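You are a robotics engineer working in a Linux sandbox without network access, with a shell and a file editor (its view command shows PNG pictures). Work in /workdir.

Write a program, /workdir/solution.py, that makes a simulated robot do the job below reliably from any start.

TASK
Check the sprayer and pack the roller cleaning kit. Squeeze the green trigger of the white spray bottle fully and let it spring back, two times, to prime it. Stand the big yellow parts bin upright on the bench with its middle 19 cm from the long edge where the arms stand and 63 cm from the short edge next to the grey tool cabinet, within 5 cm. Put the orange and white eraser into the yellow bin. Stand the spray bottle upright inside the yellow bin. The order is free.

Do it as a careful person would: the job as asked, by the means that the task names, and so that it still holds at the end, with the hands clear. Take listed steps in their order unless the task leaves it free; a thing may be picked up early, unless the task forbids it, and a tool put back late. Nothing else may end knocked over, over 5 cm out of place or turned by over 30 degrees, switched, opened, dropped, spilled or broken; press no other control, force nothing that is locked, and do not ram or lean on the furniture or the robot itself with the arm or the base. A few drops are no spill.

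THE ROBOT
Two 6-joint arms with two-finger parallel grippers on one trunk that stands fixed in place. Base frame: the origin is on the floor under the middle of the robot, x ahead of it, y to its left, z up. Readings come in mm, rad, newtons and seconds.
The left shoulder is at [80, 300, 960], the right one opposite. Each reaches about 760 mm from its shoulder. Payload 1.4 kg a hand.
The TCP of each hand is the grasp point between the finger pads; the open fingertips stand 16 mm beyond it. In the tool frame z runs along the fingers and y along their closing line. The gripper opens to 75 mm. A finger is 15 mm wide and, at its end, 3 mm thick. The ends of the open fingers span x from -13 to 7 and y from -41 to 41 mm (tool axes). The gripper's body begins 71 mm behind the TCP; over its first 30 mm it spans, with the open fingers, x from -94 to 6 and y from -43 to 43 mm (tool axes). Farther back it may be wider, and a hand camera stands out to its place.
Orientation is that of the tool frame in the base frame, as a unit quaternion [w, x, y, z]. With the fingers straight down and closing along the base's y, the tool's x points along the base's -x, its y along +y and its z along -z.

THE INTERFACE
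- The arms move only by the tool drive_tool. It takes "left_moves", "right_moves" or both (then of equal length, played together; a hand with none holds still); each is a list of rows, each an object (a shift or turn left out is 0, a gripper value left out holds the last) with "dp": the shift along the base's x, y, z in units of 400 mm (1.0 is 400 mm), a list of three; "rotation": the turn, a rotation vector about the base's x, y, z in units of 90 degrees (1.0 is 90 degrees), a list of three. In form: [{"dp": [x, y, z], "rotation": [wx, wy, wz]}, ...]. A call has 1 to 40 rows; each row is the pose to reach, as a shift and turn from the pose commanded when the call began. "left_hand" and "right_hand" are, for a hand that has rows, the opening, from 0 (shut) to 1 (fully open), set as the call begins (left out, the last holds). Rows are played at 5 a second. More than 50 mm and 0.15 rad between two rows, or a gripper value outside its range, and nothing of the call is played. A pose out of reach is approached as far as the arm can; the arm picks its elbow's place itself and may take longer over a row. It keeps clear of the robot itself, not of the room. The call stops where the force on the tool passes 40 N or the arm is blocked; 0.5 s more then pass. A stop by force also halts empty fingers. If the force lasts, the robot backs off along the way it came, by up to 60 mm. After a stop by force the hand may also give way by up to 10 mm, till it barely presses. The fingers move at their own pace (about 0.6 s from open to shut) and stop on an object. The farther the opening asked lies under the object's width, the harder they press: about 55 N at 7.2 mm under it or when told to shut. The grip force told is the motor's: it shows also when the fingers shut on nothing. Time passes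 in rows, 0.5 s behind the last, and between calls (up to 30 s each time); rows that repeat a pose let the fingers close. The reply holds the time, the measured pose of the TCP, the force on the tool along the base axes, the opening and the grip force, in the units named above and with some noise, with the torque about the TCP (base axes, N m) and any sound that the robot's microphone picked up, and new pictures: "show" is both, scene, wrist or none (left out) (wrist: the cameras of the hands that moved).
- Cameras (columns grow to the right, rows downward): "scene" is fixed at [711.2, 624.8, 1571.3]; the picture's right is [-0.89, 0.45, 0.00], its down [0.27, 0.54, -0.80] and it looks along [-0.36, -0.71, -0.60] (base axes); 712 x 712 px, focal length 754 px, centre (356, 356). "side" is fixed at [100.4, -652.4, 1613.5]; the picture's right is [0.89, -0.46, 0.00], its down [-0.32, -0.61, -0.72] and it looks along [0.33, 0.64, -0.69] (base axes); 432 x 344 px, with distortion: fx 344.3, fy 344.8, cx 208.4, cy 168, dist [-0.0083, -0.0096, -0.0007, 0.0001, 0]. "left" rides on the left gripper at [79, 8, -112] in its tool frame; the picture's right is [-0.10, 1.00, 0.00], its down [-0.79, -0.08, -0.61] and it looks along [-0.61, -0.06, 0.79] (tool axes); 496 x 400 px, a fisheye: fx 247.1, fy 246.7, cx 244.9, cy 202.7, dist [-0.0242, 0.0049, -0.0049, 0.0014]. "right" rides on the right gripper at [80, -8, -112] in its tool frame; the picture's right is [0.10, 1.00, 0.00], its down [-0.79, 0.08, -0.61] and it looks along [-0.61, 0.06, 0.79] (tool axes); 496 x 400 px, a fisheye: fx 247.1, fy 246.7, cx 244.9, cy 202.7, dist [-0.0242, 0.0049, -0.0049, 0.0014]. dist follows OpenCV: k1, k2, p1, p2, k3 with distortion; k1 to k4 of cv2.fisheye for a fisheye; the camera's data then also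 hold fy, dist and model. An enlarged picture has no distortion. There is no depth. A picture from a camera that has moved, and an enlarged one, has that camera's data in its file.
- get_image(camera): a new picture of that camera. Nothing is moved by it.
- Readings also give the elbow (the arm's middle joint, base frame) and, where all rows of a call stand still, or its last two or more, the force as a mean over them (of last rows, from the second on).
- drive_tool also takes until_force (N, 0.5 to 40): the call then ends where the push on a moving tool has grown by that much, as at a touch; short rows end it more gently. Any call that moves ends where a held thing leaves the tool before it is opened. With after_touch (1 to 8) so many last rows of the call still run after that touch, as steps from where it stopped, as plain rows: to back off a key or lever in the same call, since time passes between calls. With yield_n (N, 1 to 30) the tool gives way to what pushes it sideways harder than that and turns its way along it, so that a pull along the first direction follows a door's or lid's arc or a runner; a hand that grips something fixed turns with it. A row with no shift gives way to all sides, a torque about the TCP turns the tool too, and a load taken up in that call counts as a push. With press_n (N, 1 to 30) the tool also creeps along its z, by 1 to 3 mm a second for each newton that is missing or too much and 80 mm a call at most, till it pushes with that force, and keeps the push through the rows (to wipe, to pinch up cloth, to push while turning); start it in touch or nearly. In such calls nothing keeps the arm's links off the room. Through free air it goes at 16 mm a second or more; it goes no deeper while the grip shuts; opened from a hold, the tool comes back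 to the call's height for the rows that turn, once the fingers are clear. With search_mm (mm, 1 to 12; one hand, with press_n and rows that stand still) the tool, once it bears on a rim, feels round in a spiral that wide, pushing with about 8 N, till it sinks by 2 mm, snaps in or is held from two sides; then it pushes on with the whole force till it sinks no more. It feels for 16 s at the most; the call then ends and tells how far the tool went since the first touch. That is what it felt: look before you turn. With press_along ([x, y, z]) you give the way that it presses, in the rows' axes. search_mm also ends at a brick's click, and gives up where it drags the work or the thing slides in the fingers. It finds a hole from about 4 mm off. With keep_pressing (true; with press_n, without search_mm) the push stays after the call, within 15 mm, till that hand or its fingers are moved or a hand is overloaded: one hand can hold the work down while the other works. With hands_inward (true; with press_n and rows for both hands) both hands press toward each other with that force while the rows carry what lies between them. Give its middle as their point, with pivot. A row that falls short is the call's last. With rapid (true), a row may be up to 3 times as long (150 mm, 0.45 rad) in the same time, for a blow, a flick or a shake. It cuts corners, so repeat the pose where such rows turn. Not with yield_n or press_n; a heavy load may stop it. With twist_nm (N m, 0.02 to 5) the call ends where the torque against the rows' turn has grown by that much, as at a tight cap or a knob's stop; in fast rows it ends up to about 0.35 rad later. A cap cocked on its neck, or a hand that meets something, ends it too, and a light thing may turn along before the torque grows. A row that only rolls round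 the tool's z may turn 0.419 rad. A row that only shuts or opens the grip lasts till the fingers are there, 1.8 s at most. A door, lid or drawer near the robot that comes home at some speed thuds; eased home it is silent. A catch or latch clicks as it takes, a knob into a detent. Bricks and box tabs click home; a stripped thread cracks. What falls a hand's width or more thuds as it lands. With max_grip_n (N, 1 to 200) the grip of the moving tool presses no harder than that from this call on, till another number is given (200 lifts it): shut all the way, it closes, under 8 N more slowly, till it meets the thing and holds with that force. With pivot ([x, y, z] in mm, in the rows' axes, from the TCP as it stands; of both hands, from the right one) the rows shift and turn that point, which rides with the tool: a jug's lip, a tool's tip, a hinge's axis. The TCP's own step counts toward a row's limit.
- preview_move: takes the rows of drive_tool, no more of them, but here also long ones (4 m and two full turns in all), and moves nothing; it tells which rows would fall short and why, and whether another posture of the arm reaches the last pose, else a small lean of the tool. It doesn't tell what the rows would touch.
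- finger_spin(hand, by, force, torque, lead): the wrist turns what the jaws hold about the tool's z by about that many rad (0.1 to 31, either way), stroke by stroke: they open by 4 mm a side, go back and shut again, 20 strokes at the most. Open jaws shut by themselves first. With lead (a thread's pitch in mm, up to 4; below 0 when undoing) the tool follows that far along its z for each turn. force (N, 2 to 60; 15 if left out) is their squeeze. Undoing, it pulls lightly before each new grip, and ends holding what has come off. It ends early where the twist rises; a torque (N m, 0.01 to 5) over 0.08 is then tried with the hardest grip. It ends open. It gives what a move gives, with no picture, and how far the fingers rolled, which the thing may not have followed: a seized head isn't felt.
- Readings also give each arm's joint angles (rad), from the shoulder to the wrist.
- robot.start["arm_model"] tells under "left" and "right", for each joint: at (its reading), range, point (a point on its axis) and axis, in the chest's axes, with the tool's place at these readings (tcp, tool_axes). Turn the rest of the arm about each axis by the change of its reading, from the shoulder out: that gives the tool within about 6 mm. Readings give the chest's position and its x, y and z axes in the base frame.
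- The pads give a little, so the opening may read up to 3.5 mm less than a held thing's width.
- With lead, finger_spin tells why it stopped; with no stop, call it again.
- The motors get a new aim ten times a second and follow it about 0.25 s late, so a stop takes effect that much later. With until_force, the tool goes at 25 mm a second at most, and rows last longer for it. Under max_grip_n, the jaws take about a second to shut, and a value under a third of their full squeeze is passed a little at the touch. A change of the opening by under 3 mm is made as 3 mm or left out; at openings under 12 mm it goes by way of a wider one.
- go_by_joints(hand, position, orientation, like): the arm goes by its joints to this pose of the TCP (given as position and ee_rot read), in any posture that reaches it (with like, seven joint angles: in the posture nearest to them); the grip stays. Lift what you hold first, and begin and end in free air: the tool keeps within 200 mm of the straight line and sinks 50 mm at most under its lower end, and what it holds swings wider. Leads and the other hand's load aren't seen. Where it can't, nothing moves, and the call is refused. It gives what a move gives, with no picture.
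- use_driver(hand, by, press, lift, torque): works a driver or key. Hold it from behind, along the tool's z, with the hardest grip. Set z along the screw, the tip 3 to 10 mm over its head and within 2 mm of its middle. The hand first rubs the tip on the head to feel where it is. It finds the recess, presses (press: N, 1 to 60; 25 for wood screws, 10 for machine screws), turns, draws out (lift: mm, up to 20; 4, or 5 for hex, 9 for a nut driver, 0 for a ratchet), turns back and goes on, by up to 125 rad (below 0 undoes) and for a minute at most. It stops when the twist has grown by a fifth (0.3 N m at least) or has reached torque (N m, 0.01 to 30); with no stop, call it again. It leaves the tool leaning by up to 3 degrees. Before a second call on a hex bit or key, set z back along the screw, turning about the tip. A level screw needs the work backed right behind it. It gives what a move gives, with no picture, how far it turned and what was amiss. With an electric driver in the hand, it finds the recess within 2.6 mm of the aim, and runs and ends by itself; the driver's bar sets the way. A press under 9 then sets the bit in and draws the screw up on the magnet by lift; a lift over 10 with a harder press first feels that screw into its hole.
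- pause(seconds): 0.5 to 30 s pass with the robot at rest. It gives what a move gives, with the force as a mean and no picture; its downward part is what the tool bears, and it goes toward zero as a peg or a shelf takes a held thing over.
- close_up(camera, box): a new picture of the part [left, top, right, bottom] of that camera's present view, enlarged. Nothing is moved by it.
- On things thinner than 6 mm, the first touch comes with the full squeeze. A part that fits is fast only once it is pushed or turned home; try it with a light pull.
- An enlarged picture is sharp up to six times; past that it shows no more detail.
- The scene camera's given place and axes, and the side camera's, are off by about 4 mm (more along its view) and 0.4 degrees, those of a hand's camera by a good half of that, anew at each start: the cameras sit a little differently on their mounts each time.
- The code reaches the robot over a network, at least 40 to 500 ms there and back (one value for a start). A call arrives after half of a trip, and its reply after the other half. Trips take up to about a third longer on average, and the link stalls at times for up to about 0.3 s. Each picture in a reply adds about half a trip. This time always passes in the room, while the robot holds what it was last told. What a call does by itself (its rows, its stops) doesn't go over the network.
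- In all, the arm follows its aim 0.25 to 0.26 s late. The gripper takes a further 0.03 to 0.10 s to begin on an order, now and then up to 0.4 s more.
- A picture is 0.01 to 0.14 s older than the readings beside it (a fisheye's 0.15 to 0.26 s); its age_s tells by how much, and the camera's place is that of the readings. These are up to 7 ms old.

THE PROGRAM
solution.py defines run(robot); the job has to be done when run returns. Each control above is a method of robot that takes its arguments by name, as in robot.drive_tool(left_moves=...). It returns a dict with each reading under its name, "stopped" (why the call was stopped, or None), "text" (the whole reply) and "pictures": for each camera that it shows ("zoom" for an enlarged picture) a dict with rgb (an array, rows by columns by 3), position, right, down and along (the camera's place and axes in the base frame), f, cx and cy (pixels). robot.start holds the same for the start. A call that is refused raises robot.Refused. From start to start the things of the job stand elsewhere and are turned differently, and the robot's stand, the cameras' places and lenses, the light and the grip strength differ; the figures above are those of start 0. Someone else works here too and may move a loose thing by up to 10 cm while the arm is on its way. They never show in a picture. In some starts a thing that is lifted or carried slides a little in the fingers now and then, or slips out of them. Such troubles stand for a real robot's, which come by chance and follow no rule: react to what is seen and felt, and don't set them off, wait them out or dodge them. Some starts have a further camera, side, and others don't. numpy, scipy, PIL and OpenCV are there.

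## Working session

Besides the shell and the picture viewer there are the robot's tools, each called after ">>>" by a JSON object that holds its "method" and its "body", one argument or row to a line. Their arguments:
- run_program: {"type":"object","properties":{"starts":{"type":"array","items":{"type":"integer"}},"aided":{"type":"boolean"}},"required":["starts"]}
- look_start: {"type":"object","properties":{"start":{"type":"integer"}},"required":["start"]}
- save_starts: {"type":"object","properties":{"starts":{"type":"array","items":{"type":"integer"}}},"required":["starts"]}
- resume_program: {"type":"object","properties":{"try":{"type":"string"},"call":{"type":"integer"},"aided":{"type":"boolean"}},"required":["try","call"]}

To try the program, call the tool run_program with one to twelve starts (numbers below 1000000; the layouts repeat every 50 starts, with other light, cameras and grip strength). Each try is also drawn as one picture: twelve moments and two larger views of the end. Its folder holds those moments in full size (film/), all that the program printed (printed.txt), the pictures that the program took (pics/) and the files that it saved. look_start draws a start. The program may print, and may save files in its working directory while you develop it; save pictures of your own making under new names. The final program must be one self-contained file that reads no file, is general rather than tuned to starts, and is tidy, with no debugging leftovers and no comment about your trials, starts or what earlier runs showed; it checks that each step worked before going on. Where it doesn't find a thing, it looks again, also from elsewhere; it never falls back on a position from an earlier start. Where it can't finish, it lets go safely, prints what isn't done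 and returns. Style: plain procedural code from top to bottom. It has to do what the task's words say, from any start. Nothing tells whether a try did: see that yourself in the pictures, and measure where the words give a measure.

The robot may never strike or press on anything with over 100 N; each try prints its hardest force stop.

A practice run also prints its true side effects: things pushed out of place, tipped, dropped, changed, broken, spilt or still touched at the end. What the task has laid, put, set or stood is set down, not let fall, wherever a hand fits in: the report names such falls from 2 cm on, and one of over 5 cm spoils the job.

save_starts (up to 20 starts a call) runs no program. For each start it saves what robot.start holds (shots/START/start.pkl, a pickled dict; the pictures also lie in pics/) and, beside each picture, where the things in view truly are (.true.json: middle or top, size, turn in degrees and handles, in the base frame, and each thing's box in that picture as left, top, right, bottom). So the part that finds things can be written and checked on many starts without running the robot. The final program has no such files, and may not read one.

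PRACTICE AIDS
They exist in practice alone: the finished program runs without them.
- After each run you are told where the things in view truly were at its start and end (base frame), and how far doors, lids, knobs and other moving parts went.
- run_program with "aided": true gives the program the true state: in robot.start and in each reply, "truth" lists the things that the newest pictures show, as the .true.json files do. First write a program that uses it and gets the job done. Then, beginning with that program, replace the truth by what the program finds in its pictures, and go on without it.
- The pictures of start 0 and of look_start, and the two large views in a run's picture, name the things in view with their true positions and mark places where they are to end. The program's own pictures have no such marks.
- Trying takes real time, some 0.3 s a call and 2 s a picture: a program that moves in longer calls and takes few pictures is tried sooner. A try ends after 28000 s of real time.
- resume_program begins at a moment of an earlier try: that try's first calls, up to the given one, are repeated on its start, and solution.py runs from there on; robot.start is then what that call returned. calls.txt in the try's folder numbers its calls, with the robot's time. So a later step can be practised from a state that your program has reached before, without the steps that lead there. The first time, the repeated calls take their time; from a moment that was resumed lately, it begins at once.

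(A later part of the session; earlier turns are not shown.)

```bash
cd /workdir; python3 - <<'E'
import numpy as np
R={32:((510,150),(579,-85,-139),(548,-44,870),(606,-109,999)),
33:((510,150),(565,-69,-126),(514,-33,870),(601,-90,999)),
34:((510,200),(573,-11,-119),(519,18,870),(593,-36,999)),
35:((510,200),(562,-11,-133),(519,33,870),(584,-40,999)),
36:((510,150),(569,-70,-124),(517,-37,870),(610,-76,999)),
37:((510,150),(560,-77,-140),(520,-25,870),(577,-104,999)),
38:((510,150),(568,-66,-125),(527,-37,870),(605,-78,999)),
39:((460,100),(521,-140,-134),(478,-98,870),(577,-141,999)),
40:((610,250),(652,40,-101),(591,52,870),(696,24,999)),
41:((510,150),(565,-78,-138),(524,-29,870),(606,-91,999))}
for k,(s,b,e,p) in R.items():
    a=np.radians(b[2]-90); M=np.array([[np.cos(a),np.sin(a)],[-np.sin(a),np.cos(a)]])
    print(k,'long edge',b[0]-(s[0]-130),'short edge',b[1]-(s[1]-850),'off %.0f'%np.hypot(b[0]-s[0]-60,b[1]-s[1]+220),'eraser in bin',(M@(np.array(e[:2])-b[:2])).round(),'bottle in bin',(M@(np.array(p[:2])-b[:2])).round())
E
ls runs/030_start37; head -30 runs/030_start37/calls.txt | cut -c1-200; grep -c . runs/030_start37/calls.txt; grep -n "left the tool\|stopped" runs/030_start3[47]/calls.txt | cut -c1-250
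```

```text
32 long edge 199 short edge 615 off 17 eraser in bin [51. -4.] bottle in bin [-36.  -5.]
33 long edge 185 short edge 631 off 5 eraser in bin [62.  1.] bottle in bin [-41.  -4.]
34 long edge 193 short edge 639 off 9 eraser in bin [61.  1.] bottle in bin [-30.  12.]
35 long edge 182 short edge 639 off 12 eraser in bin [61. -3.] bottle in bin [-36.   6.]
36 long edge 189 short edge 630 off 1 eraser in bin [62.  2.] bottle in bin [-37. -18.]
37 long edge 180 short edge 623 off 12 eraser in bin [66. -3.] bottle in bin [-32.   4.]
38 long edge 188 short edge 634 off 4 eraser in bin [50. -0.] bottle in bin [-37. -11.]
39 long edge 191 short edge 610 off 20 eraser in bin [60. -0.] bottle in bin [-41. -38.]
40 long edge 172 short edge 640 off 21 eraser in bin [62. -0.] bottle in bin [-46.   7.]
41 long edge 185 short edge 622 off 9 eraser in bin [64. -2.] bottle in bin [-37. -22.]
calls.txt
film
film.png
pics
printed.txt
solution.py
1 0.4 s get_image
2 0.9 s get_image
3 1.6 s get_image
4 3.0 s close_up
5 4.4 s get_image
6 5.6 s close_up
7 10.3 s drive_tool
8 14.1 s drive_tool
9 17.4 s drive_tool
10 17.5 s close_up
11 20.9 s drive_tool
12 21.1 s get_image
13 24.0 s drive_tool
14 24.1 s get_image
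15 26.7 s drive_tool
16 26.9 s get_image
17 29.1 s drive_tool
18 29.2 s get_image
19 30.6 s close_up
20 31.9 s get_image
21 32.3 s close_up
22 36.2 s drive_tool
23 37.9 s drive_tool
24 38.0 s close_up
25 40.3 s drive_tool
26 40.5 s close_up
27 42.5 s drive_tool
28 43.6 s drive_tool
29 45.6 s drive_tool
30 48.1 s drive_tool
191
```

View /workdir/runs/030_start37/film.png

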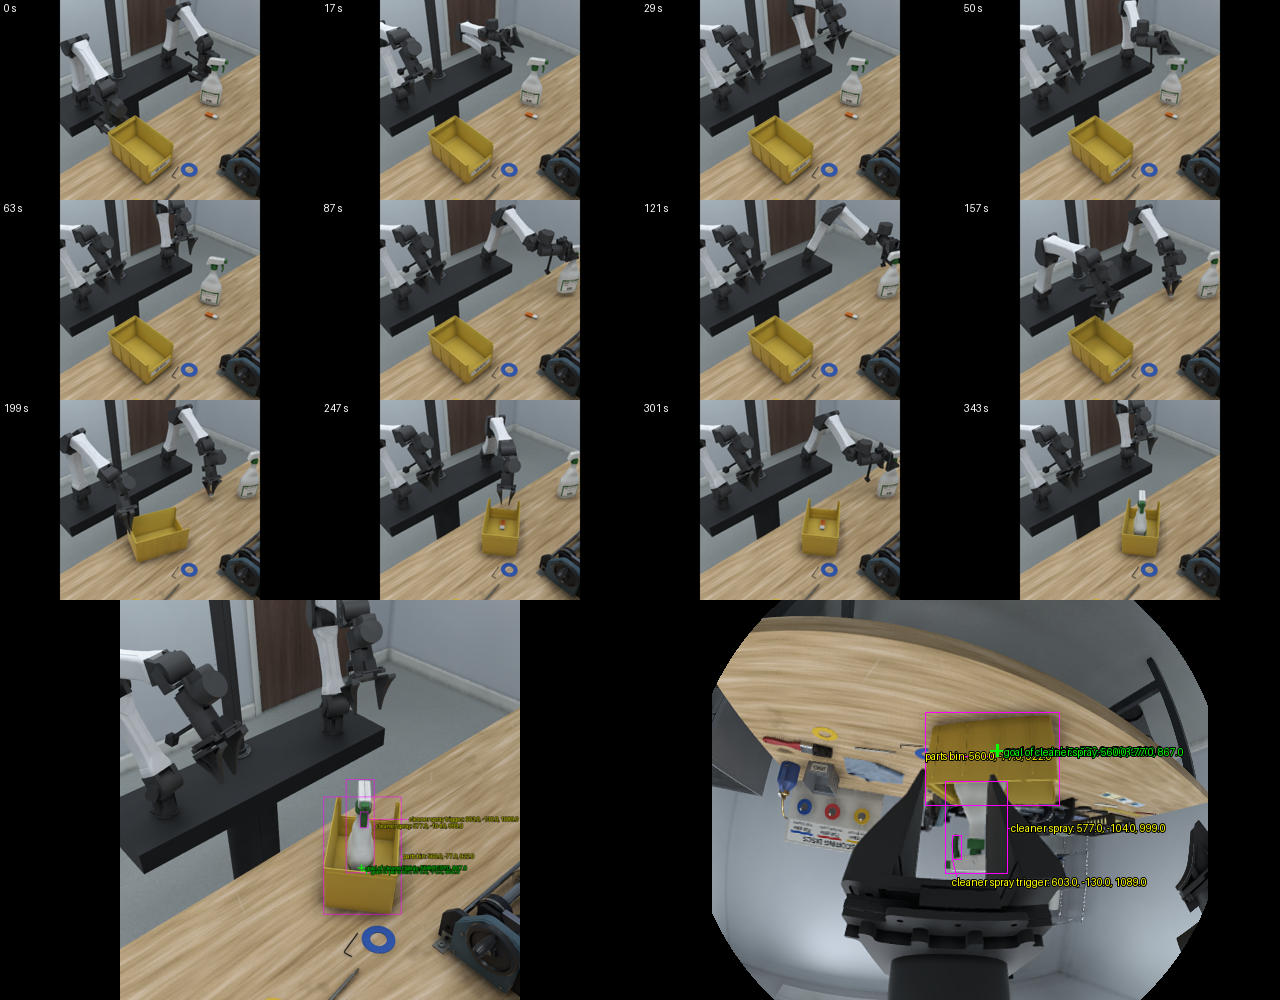

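View /workdir/runs/030_start34/film.png

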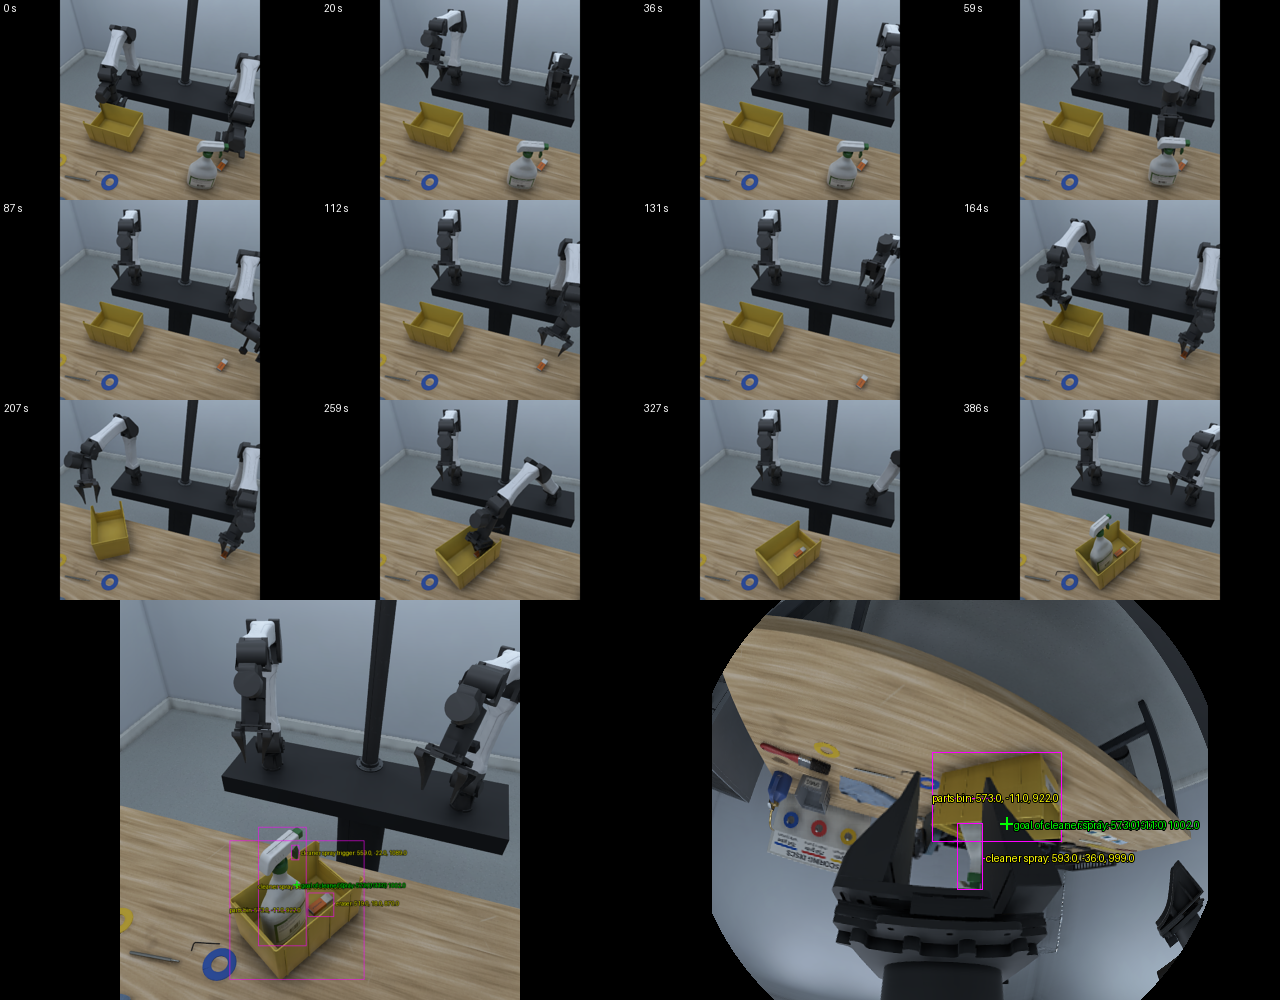

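```bash
cd /workdir; python3 - <<'E'
from PIL import Image, ImageDraw
ks=[32,33,35,36,38,39,40,41]
W=Image.new('RGB',(1600,800))
for i,k in enumerate(ks):
    im=Image.open(f'runs/030_start{k}/film.png').crop((120,600,520,1000))
    ImageDraw.Draw(im).text((5,5),str(k),fill=(255,0,0))
    W.paste(im,(400*(i%4),400*(i//4)))
W.save('v/ends030.png')
E
md5sum solution.py final_v2.py
```

```text
086854f1e42a4be2727d43f6ff492a63  solution.py
086854f1e42a4be2727d43f6ff492a63  final_v2.py
```

View /workdir/v/ends030.png

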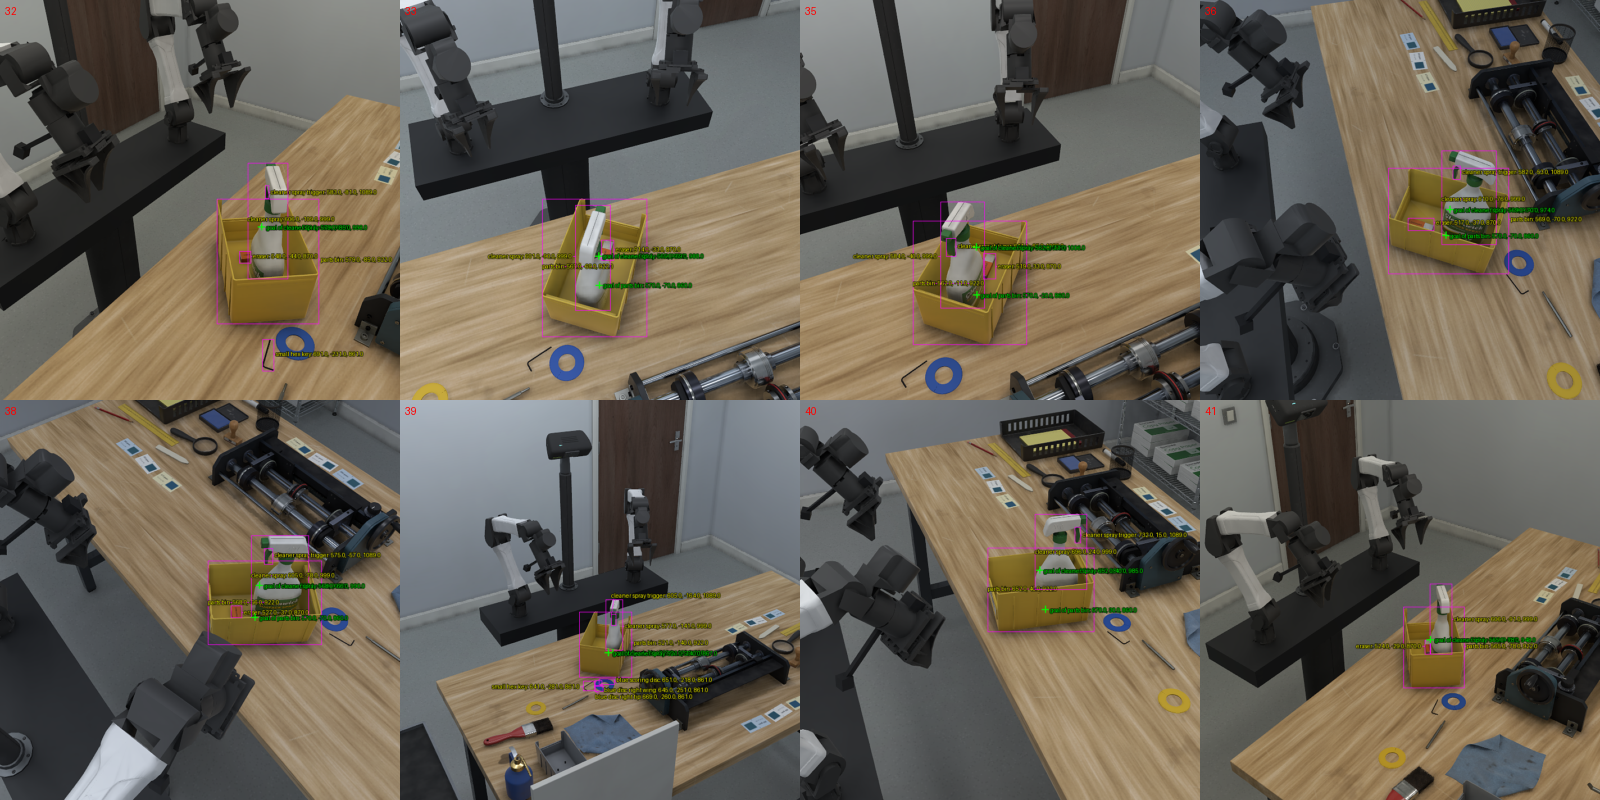

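>>> {"method": "run_program", "body": {
  "starts": [42,43,44,45,46,47,48,49]
}}

```text
start 42: the program ran to its end; ended at 236 s after 140 calls; force stops 0; side effects: none; picture: runs/031_start42/film.png
truly, at the start (base frame, mm): cleaner spray trigger middle [667.0, 252.0, 1085.0], turned to -0.0 degrees (shut 0.0, open 20.0); parts bin middle [541.0, -344.0, 922.0], turned -87.0 degrees; workbench front strip top [510.0, 150.0, 860.0], turned -90.0 degrees; eraser middle [536.0, 246.0, 866.0], turned -102.0 degrees; cleaner spray middle [637.0, 273.0, 995.0], turned 146.0 degrees; light test card middle [685.0, 480.0, 860.0], its own corners [[658.0, 523.0, 860.0], [664.0, 433.0, 860.0], [712.0, 437.0, 860.0], [706.0, 527.0, 860.0]], 100% lying open; small hex key middle [691.0, -231.0, 861.0], turned -75.0 degrees; yellow disc left tip middle [680.0, -434.0, 861.0], turned to -0.0 degrees (shut 0.0, open 50.0); yellow disc left wing middle [676.0, -459.0, 861.0], turned to -0.0 degrees (shut 0.0, open 50.0); blue disc right wing middle [695.0, -201.0, 861.0], turned to -0.0 degrees (shut 0.0, open 50.0); medium test card middle [685.0, 590.0, 860.0], its own corners [[666.0, 637.0, 860.0], [656.0, 548.0, 860.0], [704.0, 543.0, 860.0], [714.0, 632.0, 860.0]], 100% lying open; blue scoring disc middle [701.0, -168.0, 861.0], turned -50.0 degrees; yellow disc right tip middle [705.0, -425.0, 861.0], turned to -0.0 degrees (shut 0.0, open 50.0); blue disc right tip middle [719.0, -210.0, 861.0], turned to -0.0 degrees (shut 0.0, open 50.0); yellow scoring disc middle [707.0, -470.0, 861.0], turned 110.0 degrees; tommy bar middle [745.0, -320.0, 863.0], turned 8.0 degrees
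truly, at the end (base frame, mm): cleaner spray trigger middle [628.0, -143.0, 1089.0], turned to -0.0 degrees (shut 0.0, open 20.0); parts bin middle [576.0, -84.0, 922.0], turned -125.0 degrees; workbench front strip top [510.0, 150.0, 860.0], turned -90.0 degrees; eraser middle [536.0, -56.0, 870.0], turned -125.0 degrees; cleaner spray middle [598.0, -121.0, 999.0], turned 143.0 degrees; small hex key middle [691.0, -231.0, 861.0], turned -75.0 degrees
truly, parts that move: cleaner spray trigger turns from 0 (shut) to 20 (open) degrees: -0 at the start, -0 to 20 on the way, -0 at the end; yellow disc left tip turns from 0 (shut) to 50 (open) degrees: -0 at the start, -0 to -0 on the way, -0 at the end; yellow disc left wing turns from 0 (shut) to 50 (open) degrees: -0 at the start, -0 to -0 on the way, -0 at the end; blue disc right wing turns from 0 (shut) to 50 (open) degrees: -0 at the start, -0 to -0 on the way, -0 at the end; yellow disc right tip turns from 0 (shut) to 50 (open) degrees: -0 at the start, -0 to -0 on the way, -0 at the end; blue disc right tip turns from 0 (shut) to 50 (open) degrees: -0 at the start, -0 to -0 on the way, -0 at the end; yellow disc right wing turns from 0 (shut) to 50 (open) degrees: -0 at the start, -0 to -0 on the way, -0 at the end; blue disc left tip turns from 0 (shut) to 50 (open) degrees: -0 at the start, -0 to -0 on the way, -0 at the end
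Done: the sprayer is primed and stands, with the eraser, in the bin at its place.

start 43: the program ran to its end; ended at 1573 s after 1005 calls; force stops 0; side effects: none; picture: runs/031_start43/film.png
truly, at the start (base frame, mm): cleaner spray trigger middle [614.0, 247.0, 1085.0], turned to -0.0 degrees (shut 0.0, open 20.0); parts bin middle [597.0, -242.0, 922.0], turned 88.0 degrees; workbench front strip top [610.0, 150.0, 860.0], turned -90.0 degrees; eraser middle [539.0, 292.0, 866.0], turned -60.0 degrees; cleaner spray middle [630.0, 280.0, 995.0], turned 65.0 degrees; light test card middle [785.0, 480.0, 860.0], its own corners [[758.0, 523.0, 860.0], [764.0, 433.0, 860.0], [812.0, 437.0, 860.0], [806.0, 527.0, 860.0]], 100% lying open
truly, at the end (base frame, mm): cleaner spray trigger middle [646.0, 398.0, 1085.0], turned to -0.0 degrees (shut 0.0, open 20.0); parts bin middle [658.0, -71.0, 923.0], turned -122.0 degrees; workbench front strip top [610.0, 150.0, 860.0], turned -90.0 degrees; eraser middle [556.0, 241.0, 866.0], turned -115.0 degrees; cleaner spray middle [670.0, 425.0, 995.0], turned 49.0 degrees
truly, parts that move: cleaner spray trigger turns from 0 (shut) to 20 (open) degrees: -0 at the start, -0 to 20 on the way, -0 at the end; yellow disc left tip turns from 0 (shut) to 50 (open) degrees: -0 at the start, -0 to -0 on the way, -0 at the end; yellow disc right tip turns from 0 (shut) to 50 (open) degrees: -0 at the start, -0 to -0 on the way, -0 at the end; yellow disc right wing turns from 0 (shut) to 50 (open) degrees: -0 at the start, -0 to -0 on the way, -0 at the end; yellow disc left wing turns from 0 (shut) to 50 (open) degrees: -0 at the start, -0 to -0 on the way, -0 at the end; left anvil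 wheel turns from 0 (shut) to 360 (open) degrees: -0 at the start, -0 to -0 on the way, -0 at the end; plain shaft turns from 0 (shut) to 360 (open) degrees: -0 at the start, -0 to -0 on the way, -0 at the end; grooved roller turns from 0 (shut) to 360 (open) degrees: -0 at the start, -0 to -0 on the way, -0 at the end
Trouble: the eraser is not where it was seen.
Trouble: the bin could not be stood at its place.
Trouble: the bin could not be stood at its place.
Trouble: the bin could not be stood at its place.
Trouble: the bin could not be stood at its place.
Trouble: the bin could not be stood at its place.
Trouble: the bin could not be stood at its place.
Trouble: the bin could not be stood at its place.
Trouble: the bin could not be stood at its place.
Trouble: the bin could not be stood at its place.
Not done: stand the bin at its place, put the eraser into the bin, stand the sprayer in the bin

start 44: the program ran to its end; ended at 234 s after 139 calls; force stops 0; side effects: none; picture: runs/031_start44/film.png
truly, at the start (base frame, mm): cleaner spray trigger middle [453.0, 322.0, 1085.0], turned to -0.0 degrees (shut 0.0, open 20.0); parts bin middle [480.0, -270.0, 922.0], turned -90.0 degrees; workbench front strip top [460.0, 150.0, 860.0], turned -90.0 degrees; eraser middle [441.0, 175.0, 866.0], turned 168.0 degrees; cleaner spray middle [454.0, 285.0, 995.0], turned -89.0 degrees; yellow disc left wing middle [626.0, -459.0, 861.0], turned to -0.0 degrees (shut 0.0, open 50.0); yellow disc left tip middle [630.0, -434.0, 861.0], turned to -0.0 degrees (shut 0.0, open 50.0); light test card middle [635.0, 480.0, 860.0], its own corners [[608.0, 523.0, 860.0], [614.0, 433.0, 860.0], [662.0, 437.0, 860.0], [656.0, 527.0, 860.0]],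 100% lying open; yellow disc right tip middle [655.0, -425.0, 861.0], turned to -0.0 degrees (shut 0.0, open 50.0); yellow scoring disc middle [657.0, -470.0, 861.0], turned 110.0 degrees; yellow disc right wing middle [674.0, -441.0, 861.0], turned to -0.0 degrees (shut 0.0, open 50.0); small hex key middle [641.0, -231.0, 861.0], turned -75.0 degrees; medium test card middle [635.0, 590.0, 860.0], its own corners [[616.0, 637.0, 860.0], [606.0, 548.0, 860.0], [654.0, 543.0, 860.0], [664.0, 632.0, 860.0]], 100% lying open; tommy bar middle [695.0, -320.0, 863.0], turned 8.0 degrees; blue disc right wing middle [645.0, -201.0, 861.0], turned to -0.0 degrees (shut 0.0, open 50.0); blue disc right tip middle [669.0, -210.0, 861.0], turned to -0.0 degrees (shut 0.0, open 50.0)
truly, at the end (base frame, mm): cleaner spray trigger middle [522.0, -90.0, 1089.0], turned to -0.0 degrees (shut 0.0, open 20.0); parts bin middle [533.0, -73.0, 922.0], turned -127.0 degrees; workbench front strip top [460.0, 150.0, 860.0], turned -90.0 degrees; eraser middle [484.0, -39.0, 870.0], turned 143.0 degrees; cleaner spray middle [551.0, -112.0, 999.0], turned -37.0 degrees; small hex key middle [641.0, -231.0, 861.0], turned -75.0 degrees; blue disc right wing middle [645.0, -201.0, 861.0], turned to -0.0 degrees (shut 0.0, open 50.0); blue scoring disc middle [651.0, -168.0, 861.0], turned -50.0 degrees; blue disc right tip middle [669.0, -210.0, 861.0], turned to -0.0 degrees (shut 0.0, open 50.0); yellow disc left tip middle [630.0, -434.0, 861.0], turned to -0.0 degrees (shut 0.0, open 50.0)
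truly, parts that move: cleaner spray trigger turns from 0 (shut) to 20 (open) degrees: -0 at the start, -0 to 20 on the way, -0 at the end; yellow disc left wing turns from 0 (shut) to 50 (open) degrees: -0 at the start, -0 to -0 on the way, -0 at the end; yellow disc left tip turns from 0 (shut) to 50 (open) degrees: -0 at the start, -0 to -0 on the way, -0 at the end; yellow disc right tip turns from 0 (shut) to 50 (open) degrees: -0 at the start, -0 to -0 on the way, -0 at the end; yellow disc right wing turns from 0 (shut) to 50 (open) degrees: -0 at the start, -0 to -0 on the way, -0 at the end; blue disc right wing turns from 0 (shut) to 50 (open) degrees: -0 at the start, -0 to -0 on the way, -0 at the end; blue disc right tip turns from 0 (shut) to 50 (open) degrees: -0 at the start, -0 to -0 on the way, -0 at the end; blue disc left tip turns from 0 (shut) to 50 (open) degrees: -0 at the start, -0 to -0 on the way, -0 at the end
Done: the sprayer is primed and stands, with the eraser, in the bin at its place.

start 45: the program ran to its end; ended at 240 s after 137 calls; force stops 0; side effects: none; picture: runs/031_start45/film.png
truly, at the start (base frame, mm): cleaner spray trigger middle [619.0, 349.0, 1085.0], turned to -0.0 degrees (shut 0.0, open 20.0); parts bin middle [530.0, -220.0, 922.0], turned -90.0 degrees; workbench front strip top [510.0, 200.0, 860.0], turned -90.0 degrees; eraser middle [480.0, 193.0, 866.0], turned -120.0 degrees; cleaner spray middle [639.0, 318.0, 995.0], turned -58.0 degrees; light test card middle [685.0, 530.0, 860.0], its own corners [[658.0, 573.0, 860.0], [664.0, 483.0, 860.0], [712.0, 487.0, 860.0], [706.0, 577.0, 860.0]], 100% lying open; yellow disc left tip middle [680.0, -384.0, 861.0], turned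 to -0.0 degrees (shut 0.0, open 50.0); yellow disc left wing middle [676.0, -409.0, 861.0], turned to -0.0 degrees (shut 0.0, open 50.0); small hex key middle [691.0, -181.0, 861.0], turned -75.0 degrees; yellow disc right tip middle [705.0, -375.0, 861.0], turned to -0.0 degrees (shut 0.0, open 50.0); blue disc right wing middle [695.0, -151.0, 861.0], turned to -0.0 degrees (shut 0.0, open 50.0); yellow scoring disc middle [707.0, -420.0, 861.0], turned 110.0 degrees; yellow disc right wing middle [724.0, -391.0, 861.0], turned to -0.0 degrees (shut 0.0, open 50.0); blue scoring disc middle [701.0, -118.0, 861.0], turned -50.0 degrees; blue disc right tip middle [719.0, -160.0, 861.0], turned to -0.0 degrees (shut 0.0, open 50.0); tommy bar middle [745.0, -270.0, 863.0], turned 8.0 degrees
truly, at the end (base frame, mm): cleaner spray trigger middle [567.0, -7.0, 1089.0], turned to -0.0 degrees (shut 0.0, open 20.0); parts bin middle [566.0, -2.0, 922.0], turned -119.0 degrees; workbench front strip top [510.0, 200.0, 860.0], turned -90.0 degrees; eraser middle [513.0, 30.0, 870.0], turned 151.0 degrees; cleaner spray middle [599.0, -26.0, 999.0], turned -30.0 degrees
truly, parts that move: cleaner spray trigger turns from 0 (shut) to 20 (open) degrees: -0 at the start, -0 to 20 on the way, -0 at the end; yellow disc left tip turns from 0 (shut) to 50 (open) degrees: -0 at the start, -0 to -0 on the way, -0 at the end; yellow disc left wing turns from 0 (shut) to 50 (open) degrees: -0 at the start, -0 to -0 on the way, -0 at the end; yellow disc right tip turns from 0 (shut) to 50 (open) degrees: -0 at the start, -0 to -0 on the way, -0 at the end; blue disc right wing turns from 0 (shut) to 50 (open) degrees: -0 at the start, -0 to -0 on the way, -0 at the end;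 yellow disc right wing turns from 0 (shut) to 50 (open) degrees: -0 at the start, -0 to -0 on the way, -0 at the end; blue disc right tip turns from 0 (shut) to 50 (open) degrees: -0 at the start, -0 to -0 on the way, -0 at the end; left anvil wheel turns from 0 (shut) to 360 (open) degrees: -0 at the start, -0 to -0 on the way, -0 at the end
Done: the sprayer is primed and stands, with the eraser, in the bin at its place.

start 46: the program ran to its end; ended at 487 s after 328 calls; force stops 0; side effects: none; picture: runs/031_start46/film.png
truly, at the start (base frame, mm): cleaner spray trigger middle [531.0, 197.0, 1085.0], turned to -0.0 degrees (shut 0.0, open 20.0); parts bin middle [452.0, -301.0, 922.0], turned 179.0 degrees; workbench front strip top [410.0, 150.0, 860.0], turned -90.0 degrees; eraser middle [305.0, 158.0, 866.0], turned -4.0 degrees; cleaner spray middle [533.0, 234.0, 995.0], turned 87.0 degrees; small hex key middle [591.0, -231.0, 861.0], turned -75.0 degrees; blue disc right wing middle [595.0, -201.0, 861.0], turned to -0.0 degrees (shut 0.0, open 50.0); blue disc right tip middle [619.0, -210.0, 861.0], turned to -0.0 degrees (shut 0.0, open 50.0); blue scoring disc middle [601.0, -168.0, 861.0], turned -50.0 degrees; tommy bar middle [645.0, -320.0, 863.0], turned 8.0 degrees; blue disc left tip middle [639.0, -194.0, 861.0], turned to -0.0 degrees (shut 0.0, open 50.0); blue disc left wing middle [635.0, -169.0, 861.0], turned to -0.0 degrees (shut 0.0, open 50.0); light test card middle [585.0, 480.0, 860.0], its own corners [[558.0, 523.0, 860.0], [564.0, 433.0, 860.0], [612.0, 437.0, 860.0], [606.0, 527.0, 860.0]], 100% lying open; paint brush middle [685.0, -550.0, 868.0], turned 82.0 degrees; medium test card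 middle [585.0, 590.0, 860.0], its own corners [[566.0, 637.0, 860.0], [556.0, 548.0, 860.0], [604.0, 543.0, 860.0], [614.0, 632.0, 860.0]], 100% lying open; rag middle [825.0, -315.0, 862.0], its own corners [[806.0, -275.0, 863.0], [735.0, -415.0, 861.0], [860.0, -351.0, 863.0], [906.0, -212.0, 862.0]], 83% lying open
truly, at the end (base frame, mm): cleaner spray trigger middle [531.0, 197.0, 1085.0], turned to -0.0 degrees (shut 0.0, open 20.0); parts bin middle [452.0, -301.0, 922.0], turned 179.0 degrees; workbench front strip top [410.0, 150.0, 860.0], turned -90.0 degrees; eraser middle [305.0, 158.0, 866.0], turned -4.0 degrees; cleaner spray middle [533.0, 234.0, 995.0], turned 87.0 degrees; blue disc right wing middle [595.0, -201.0, 861.0], turned to -0.0 degrees (shut 0.0, open 50.0); blue scoring disc middle [601.0, -168.0, 861.0], turned -50.0 degrees; blue disc right tip middle [619.0, -210.0, 861.0], turned to -0.0 degrees (shut 0.0, open 50.0); light test card middle [585.0, 480.0, 860.0], its own corners [[558.0, 523.0, 860.0], [564.0, 433.0, 860.0], [612.0, 437.0, 860.0], [606.0, 527.0, 860.0]], 100% lying open; tommy bar middle [645.0, -320.0, 863.0], turned 8.0 degrees; blue disc left tip middle [639.0, -194.0, 861.0], turned to -0.0 degrees (shut 0.0, open 50.0); blue disc left wing middle [635.0, -169.0, 861.0], turned to -0.0 degrees (shut 0.0, open 50.0)
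truly, parts that move: cleaner spray trigger turns from 0 (shut) to 20 (open) degrees: -0 at the start, -0 to -0 on the way, -0 at the end; blue disc right wing turns from 0 (shut) to 50 (open) degrees: -0 at the start, -0 to -0 on the way, -0 at the end; blue disc right tip turns from 0 (shut) to 50 (open) degrees: -0 at the start, -0 to -0 on the way, -0 at the end; blue disc left tip turns from 0 (shut) to 50 (open) degrees: -0 at the start, -0 to -0 on the way, -0 at the end; blue disc left wing turns from 0 (shut) to 50 (open) degrees: -0 at the start, -0 to -0 on the way, -0 at the end; yellow disc left wing turns from 0 (shut) to 50 (open) degrees: -0 at the start, -0 to -0 on the way, -0 at the end; yellow disc left tip turns from 0 (shut) to 50 (open) degrees: -0 at the start, -0 to -0 on the way, -0 at the end; yellow disc right tip turns from 0 (shut) to 50 (open) degrees: -0 at the start, -0 to -0 on the way, -0 at the end
Trouble: the bench's short edge was not found.
Trouble: the bench's short edge was not found.
Trouble: the bench's short edge was not found.
Trouble: the bench's short edge was not found.
Trouble: the bench's short edge was not found.
Trouble: the bench's short edge was not found.
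Trouble: the bench's short edge was not found.
Trouble: the bench's short edge was not found.
Trouble: the bench's short edge was not found.
Trouble: the bench's short edge was not found.
Not done: prime the sprayer, stand the bin at its place, put the eraser into the bin, stand the sprayer in the bin

start 47: the program ran to its end; ended at 238 s after 143 calls; force stops 0; side effects: none; picture: runs/031_start47/film.png
truly, at the start (base frame, mm): cleaner spray trigger middle [643.0, 377.0, 1085.0], turned to -0.0 degrees (shut 0.0, open 20.0); parts bin middle [485.0, -178.0, 922.0], turned 88.0 degrees; workbench front strip top [510.0, 200.0, 860.0], turned -90.0 degrees; eraser middle [482.0, 261.0, 866.0], turned 108.0 degrees; cleaner spray middle [615.0, 401.0, 995.0], turned 139.0 degrees; yellow disc left wing middle [676.0, -409.0, 861.0], turned to -0.0 degrees (shut 0.0, open 50.0); yellow disc left tip middle [680.0, -384.0, 861.0], turned to -0.0 degrees (shut 0.0, open 50.0); yellow disc right tip middle [705.0, -375.0, 861.0], turned to -0.0 degrees (shut 0.0, open 50.0); yellow scoring disc middle [707.0, -420.0, 861.0], turned 110.0 degrees; yellow disc right wing middle [724.0, -391.0, 861.0], turned to -0.0 degrees (shut 0.0, open 50.0); light test card middle [685.0, 530.0, 860.0], its own corners [[658.0, 573.0, 860.0], [664.0, 483.0, 860.0], [712.0, 487.0, 860.0], [706.0, 577.0, 860.0]], 100% lying open; small hex key middle [691.0, -181.0, 861.0], turned -75.0 degrees; tommy bar middle [745.0, -270.0, 863.0], turned 8.0 degrees; blue disc right wing middle [695.0, -151.0, 861.0], turned to -0.0 degrees (shut 0.0, open 50.0); paint brush middle [785.0, -500.0, 868.0], turned 82.0 degrees; blue disc right tip middle [719.0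, -160.0, 861.0], turned to -0.0 degrees (shut 0.0, open 50.0)
truly, at the end (base frame, mm): cleaner spray trigger middle [641.0, -60.0, 1089.0], turned to -0.0 degrees (shut 0.0, open 20.0); parts bin middle [576.0, -10.0, 922.0], turned -136.0 degrees; workbench front strip top [510.0, 200.0, 860.0], turned -90.0 degrees; eraser middle [538.0, 33.0, 870.0], turned 134.0 degrees; cleaner spray middle [615.0, -34.0, 999.0], turned 135.0 degrees
truly, parts that move: cleaner spray trigger turns from 0 (shut) to 20 (open) degrees: -0 at the start, -0 to 20 on the way, -0 at the end; yellow disc left wing turns from 0 (shut) to 50 (open) degrees: -0 at the start, -0 to -0 on the way, -0 at the end; yellow disc left tip turns from 0 (shut) to 50 (open) degrees: -0 at the start, -0 to -0 on the way, -0 at the end; yellow disc right tip turns from 0 (shut) to 50 (open) degrees: -0 at the start, -0 to -0 on the way, -0 at the end; yellow disc right wing turns from 0 (shut) to 50 (open) degrees: -0 at the start, -0 to -0 on the way, -0 at the end; blue disc right wing turns from 0 (shut) to 50 (open) degrees: -0 at the start, -0 to -0 on the way, -0 at the end; blue disc right tip turns from 0 (shut) to 50 (open) degrees: -0 at the start, -0 to -0 on the way, -0 at the end; left anvil wheel turns from 0 (shut) to 360 (open) degrees: -0 at the start, -0 to -0 on the way, -0 at the end
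Trouble: the eraser is not where it was seen.
Done: the sprayer is primed and stands, with the eraser, in the bin at its place.

start 48: the program ran to its end; ended at 230 s after 140 calls; force stops 0; side effects: none; picture: runs/031_start48/film.png
truly, at the start (base frame, mm): cleaner spray trigger middle [619.0, 312.0, 1085.0], turned to -0.0 degrees (shut 0.0, open 20.0); parts bin middle [530.0, -270.0, 922.0], turned -90.0 degrees; workbench front strip top [510.0, 150.0, 860.0], turned -90.0 degrees; eraser middle [521.0, 213.0, 866.0], turned -42.0 degrees; cleaner spray middle [587.0, 330.0, 995.0], turned 151.0 degrees; light test card middle [685.0, 480.0, 860.0], its own corners [[658.0, 523.0, 860.0], [664.0, 433.0, 860.0], [712.0, 437.0, 860.0], [706.0, 527.0, 860.0]], 100% lying open; small hex key middle [691.0, -231.0, 861.0], turned -75.0 degrees; yellow disc left tip middle [680.0, -434.0, 861.0], turned to -0.0 degrees (shut 0.0, open 50.0); blue disc right wing middle [695.0, -201.0, 861.0], turned to -0.0 degrees (shut 0.0, open 50.0); yellow disc left wing middle [676.0, -459.0, 861.0], turned to -0.0 degrees (shut 0.0, open 50.0); medium test card middle [685.0, 590.0, 860.0], its own corners [[666.0, 637.0, 860.0], [656.0, 548.0, 860.0], [704.0, 543.0, 860.0], [714.0, 632.0, 860.0]], 100% lying open; blue scoring disc middle [701.0, -168.0, 861.0], turned -50.0 degrees; yellow disc right tip middle [705.0, -425.0, 861.0], turned to -0.0 degrees (shut 0.0, open 50.0); blue disc right tip middle [719.0, -210.0, 861.0], turned to -0.0 degrees (shut 0.0, open 50.0); yellow scoring disc middle [707.0, -470.0, 861.0], turned 110.0 degrees; tommy bar middle [745.0, -320.0, 863.0], turned 8.0 degrees
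truly, at the end (base frame, mm): cleaner spray trigger middle [639.0, -124.0, 1089.0], turned to -0.0 degrees (shut 0.0, open 20.0); parts bin middle [570.0, -77.0, 922.0], turned -126.0 degrees; workbench front strip top [510.0, 150.0, 860.0], turned -90.0 degrees; eraser middle [519.0, -39.0, 870.0], turned -36.0 degrees; cleaner spray middle [609.0, -103.0, 999.0], turned 145.0 degrees; small hex key middle [691.0, -231.0, 861.0], turned -75.0 degrees
truly, parts that move: cleaner spray trigger turns from 0 (shut) to 20 (open) degrees: -0 at the start, -0 to 20 on the way, -0 at the end; yellow disc left tip turns from 0 (shut) to 50 (open) degrees: -0 at the start, -0 to -0 on the way, -0 at the end; blue disc right wing turns from 0 (shut) to 50 (open) degrees: -0 at the start, -0 to -0 on the way, -0 at the end; yellow disc left wing turns from 0 (shut) to 50 (open) degrees: -0 at the start, -0 to -0 on the way, -0 at the end; yellow disc right tip turns from 0 (shut) to 50 (open) degrees: -0 at the start, -0 to -0 on the way, -0 at the end; blue disc right tip turns from 0 (shut) to 50 (open) degrees: -0 at the start, -0 to -0 on the way, -0 at the end; yellow disc right wing turns from 0 (shut) to 50 (open) degrees: -0 at the start, -0 to -0 on the way, -0 at the end; blue disc left tip turns from 0 (shut) to 50 (open) degrees: -0 at the start, -0 to -0 on the way, -0 at the end
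Done: the sprayer is primed and stands, with the eraser, in the bin at its place.

start 49: the program ran to its end; ended at 233 s after 137 calls; force stops 0; side effects: none; picture: runs/031_start49/film.png
truly, at the start (base frame, mm): cleaner spray trigger middle [616.0, 247.0, 1085.0], turned to -0.0 degrees (shut 0.0, open 20.0); parts bin middle [472.0, -332.0, 922.0], turned -89.0 degrees; workbench front strip top [510.0, 150.0, 860.0], turned -90.0 degrees; eraser middle [430.0, 117.0, 866.0], turned -84.0 degrees; cleaner spray middle [583.0, 263.0, 995.0], turned 154.0 degrees
truly, at the end (base frame, mm): cleaner spray trigger middle [651.0, -114.0, 1089.0], turned to -0.0 degrees (shut 0.0, open 20.0); parts bin middle [582.0, -69.0, 922.0], turned -126.0 degrees; workbench front strip top [510.0, 150.0, 860.0], turned -90.0 degrees; eraser middle [531.0, -34.0, 870.0], turned -36.0 degrees; cleaner spray middle [621.0, -93.0, 999.0], turned 145.0 degrees; small hex key middle [691.0, -231.0, 861.0], turned -75.0 degrees
truly, parts that move: cleaner spray trigger turns from 0 (shut) to 20 (open) degrees: -0 at the start, -0 to 20 on the way, -0 at the end; yellow disc left wing turns from 0 (shut) to 50 (open) degrees: -0 at the start, -0 to -0 on the way, -0 at the end; yellow disc left tip turns from 0 (shut) to 50 (open) degrees: -0 at the start, -0 to -0 on the way, -0 at the end; yellow disc right tip turns from 0 (shut) to 50 (open) degrees: -0 at the start, -0 to -0 on the way, -0 at the end; yellow disc right wing turns from 0 (shut) to 50 (open) degrees: -0 at the start, -0 to -0 on the way, -0 at the end; blue disc right wing turns from 0 (shut) to 50 (open) degrees: -0 at the start, -0 to -0 on the way, -0 at the end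; left anvil wheel turns from 0 (shut) to 360 (open) degrees: -0 at the start, -0 to -0 on the way, -0 at the end; plain shaft turns from 0 (shut) to 360 (open) degrees: -0 at the start, -0 to -0 on the way, -0 at the end
Done: the sprayer is primed and stands, with the eraser, in the bin at its place.
```

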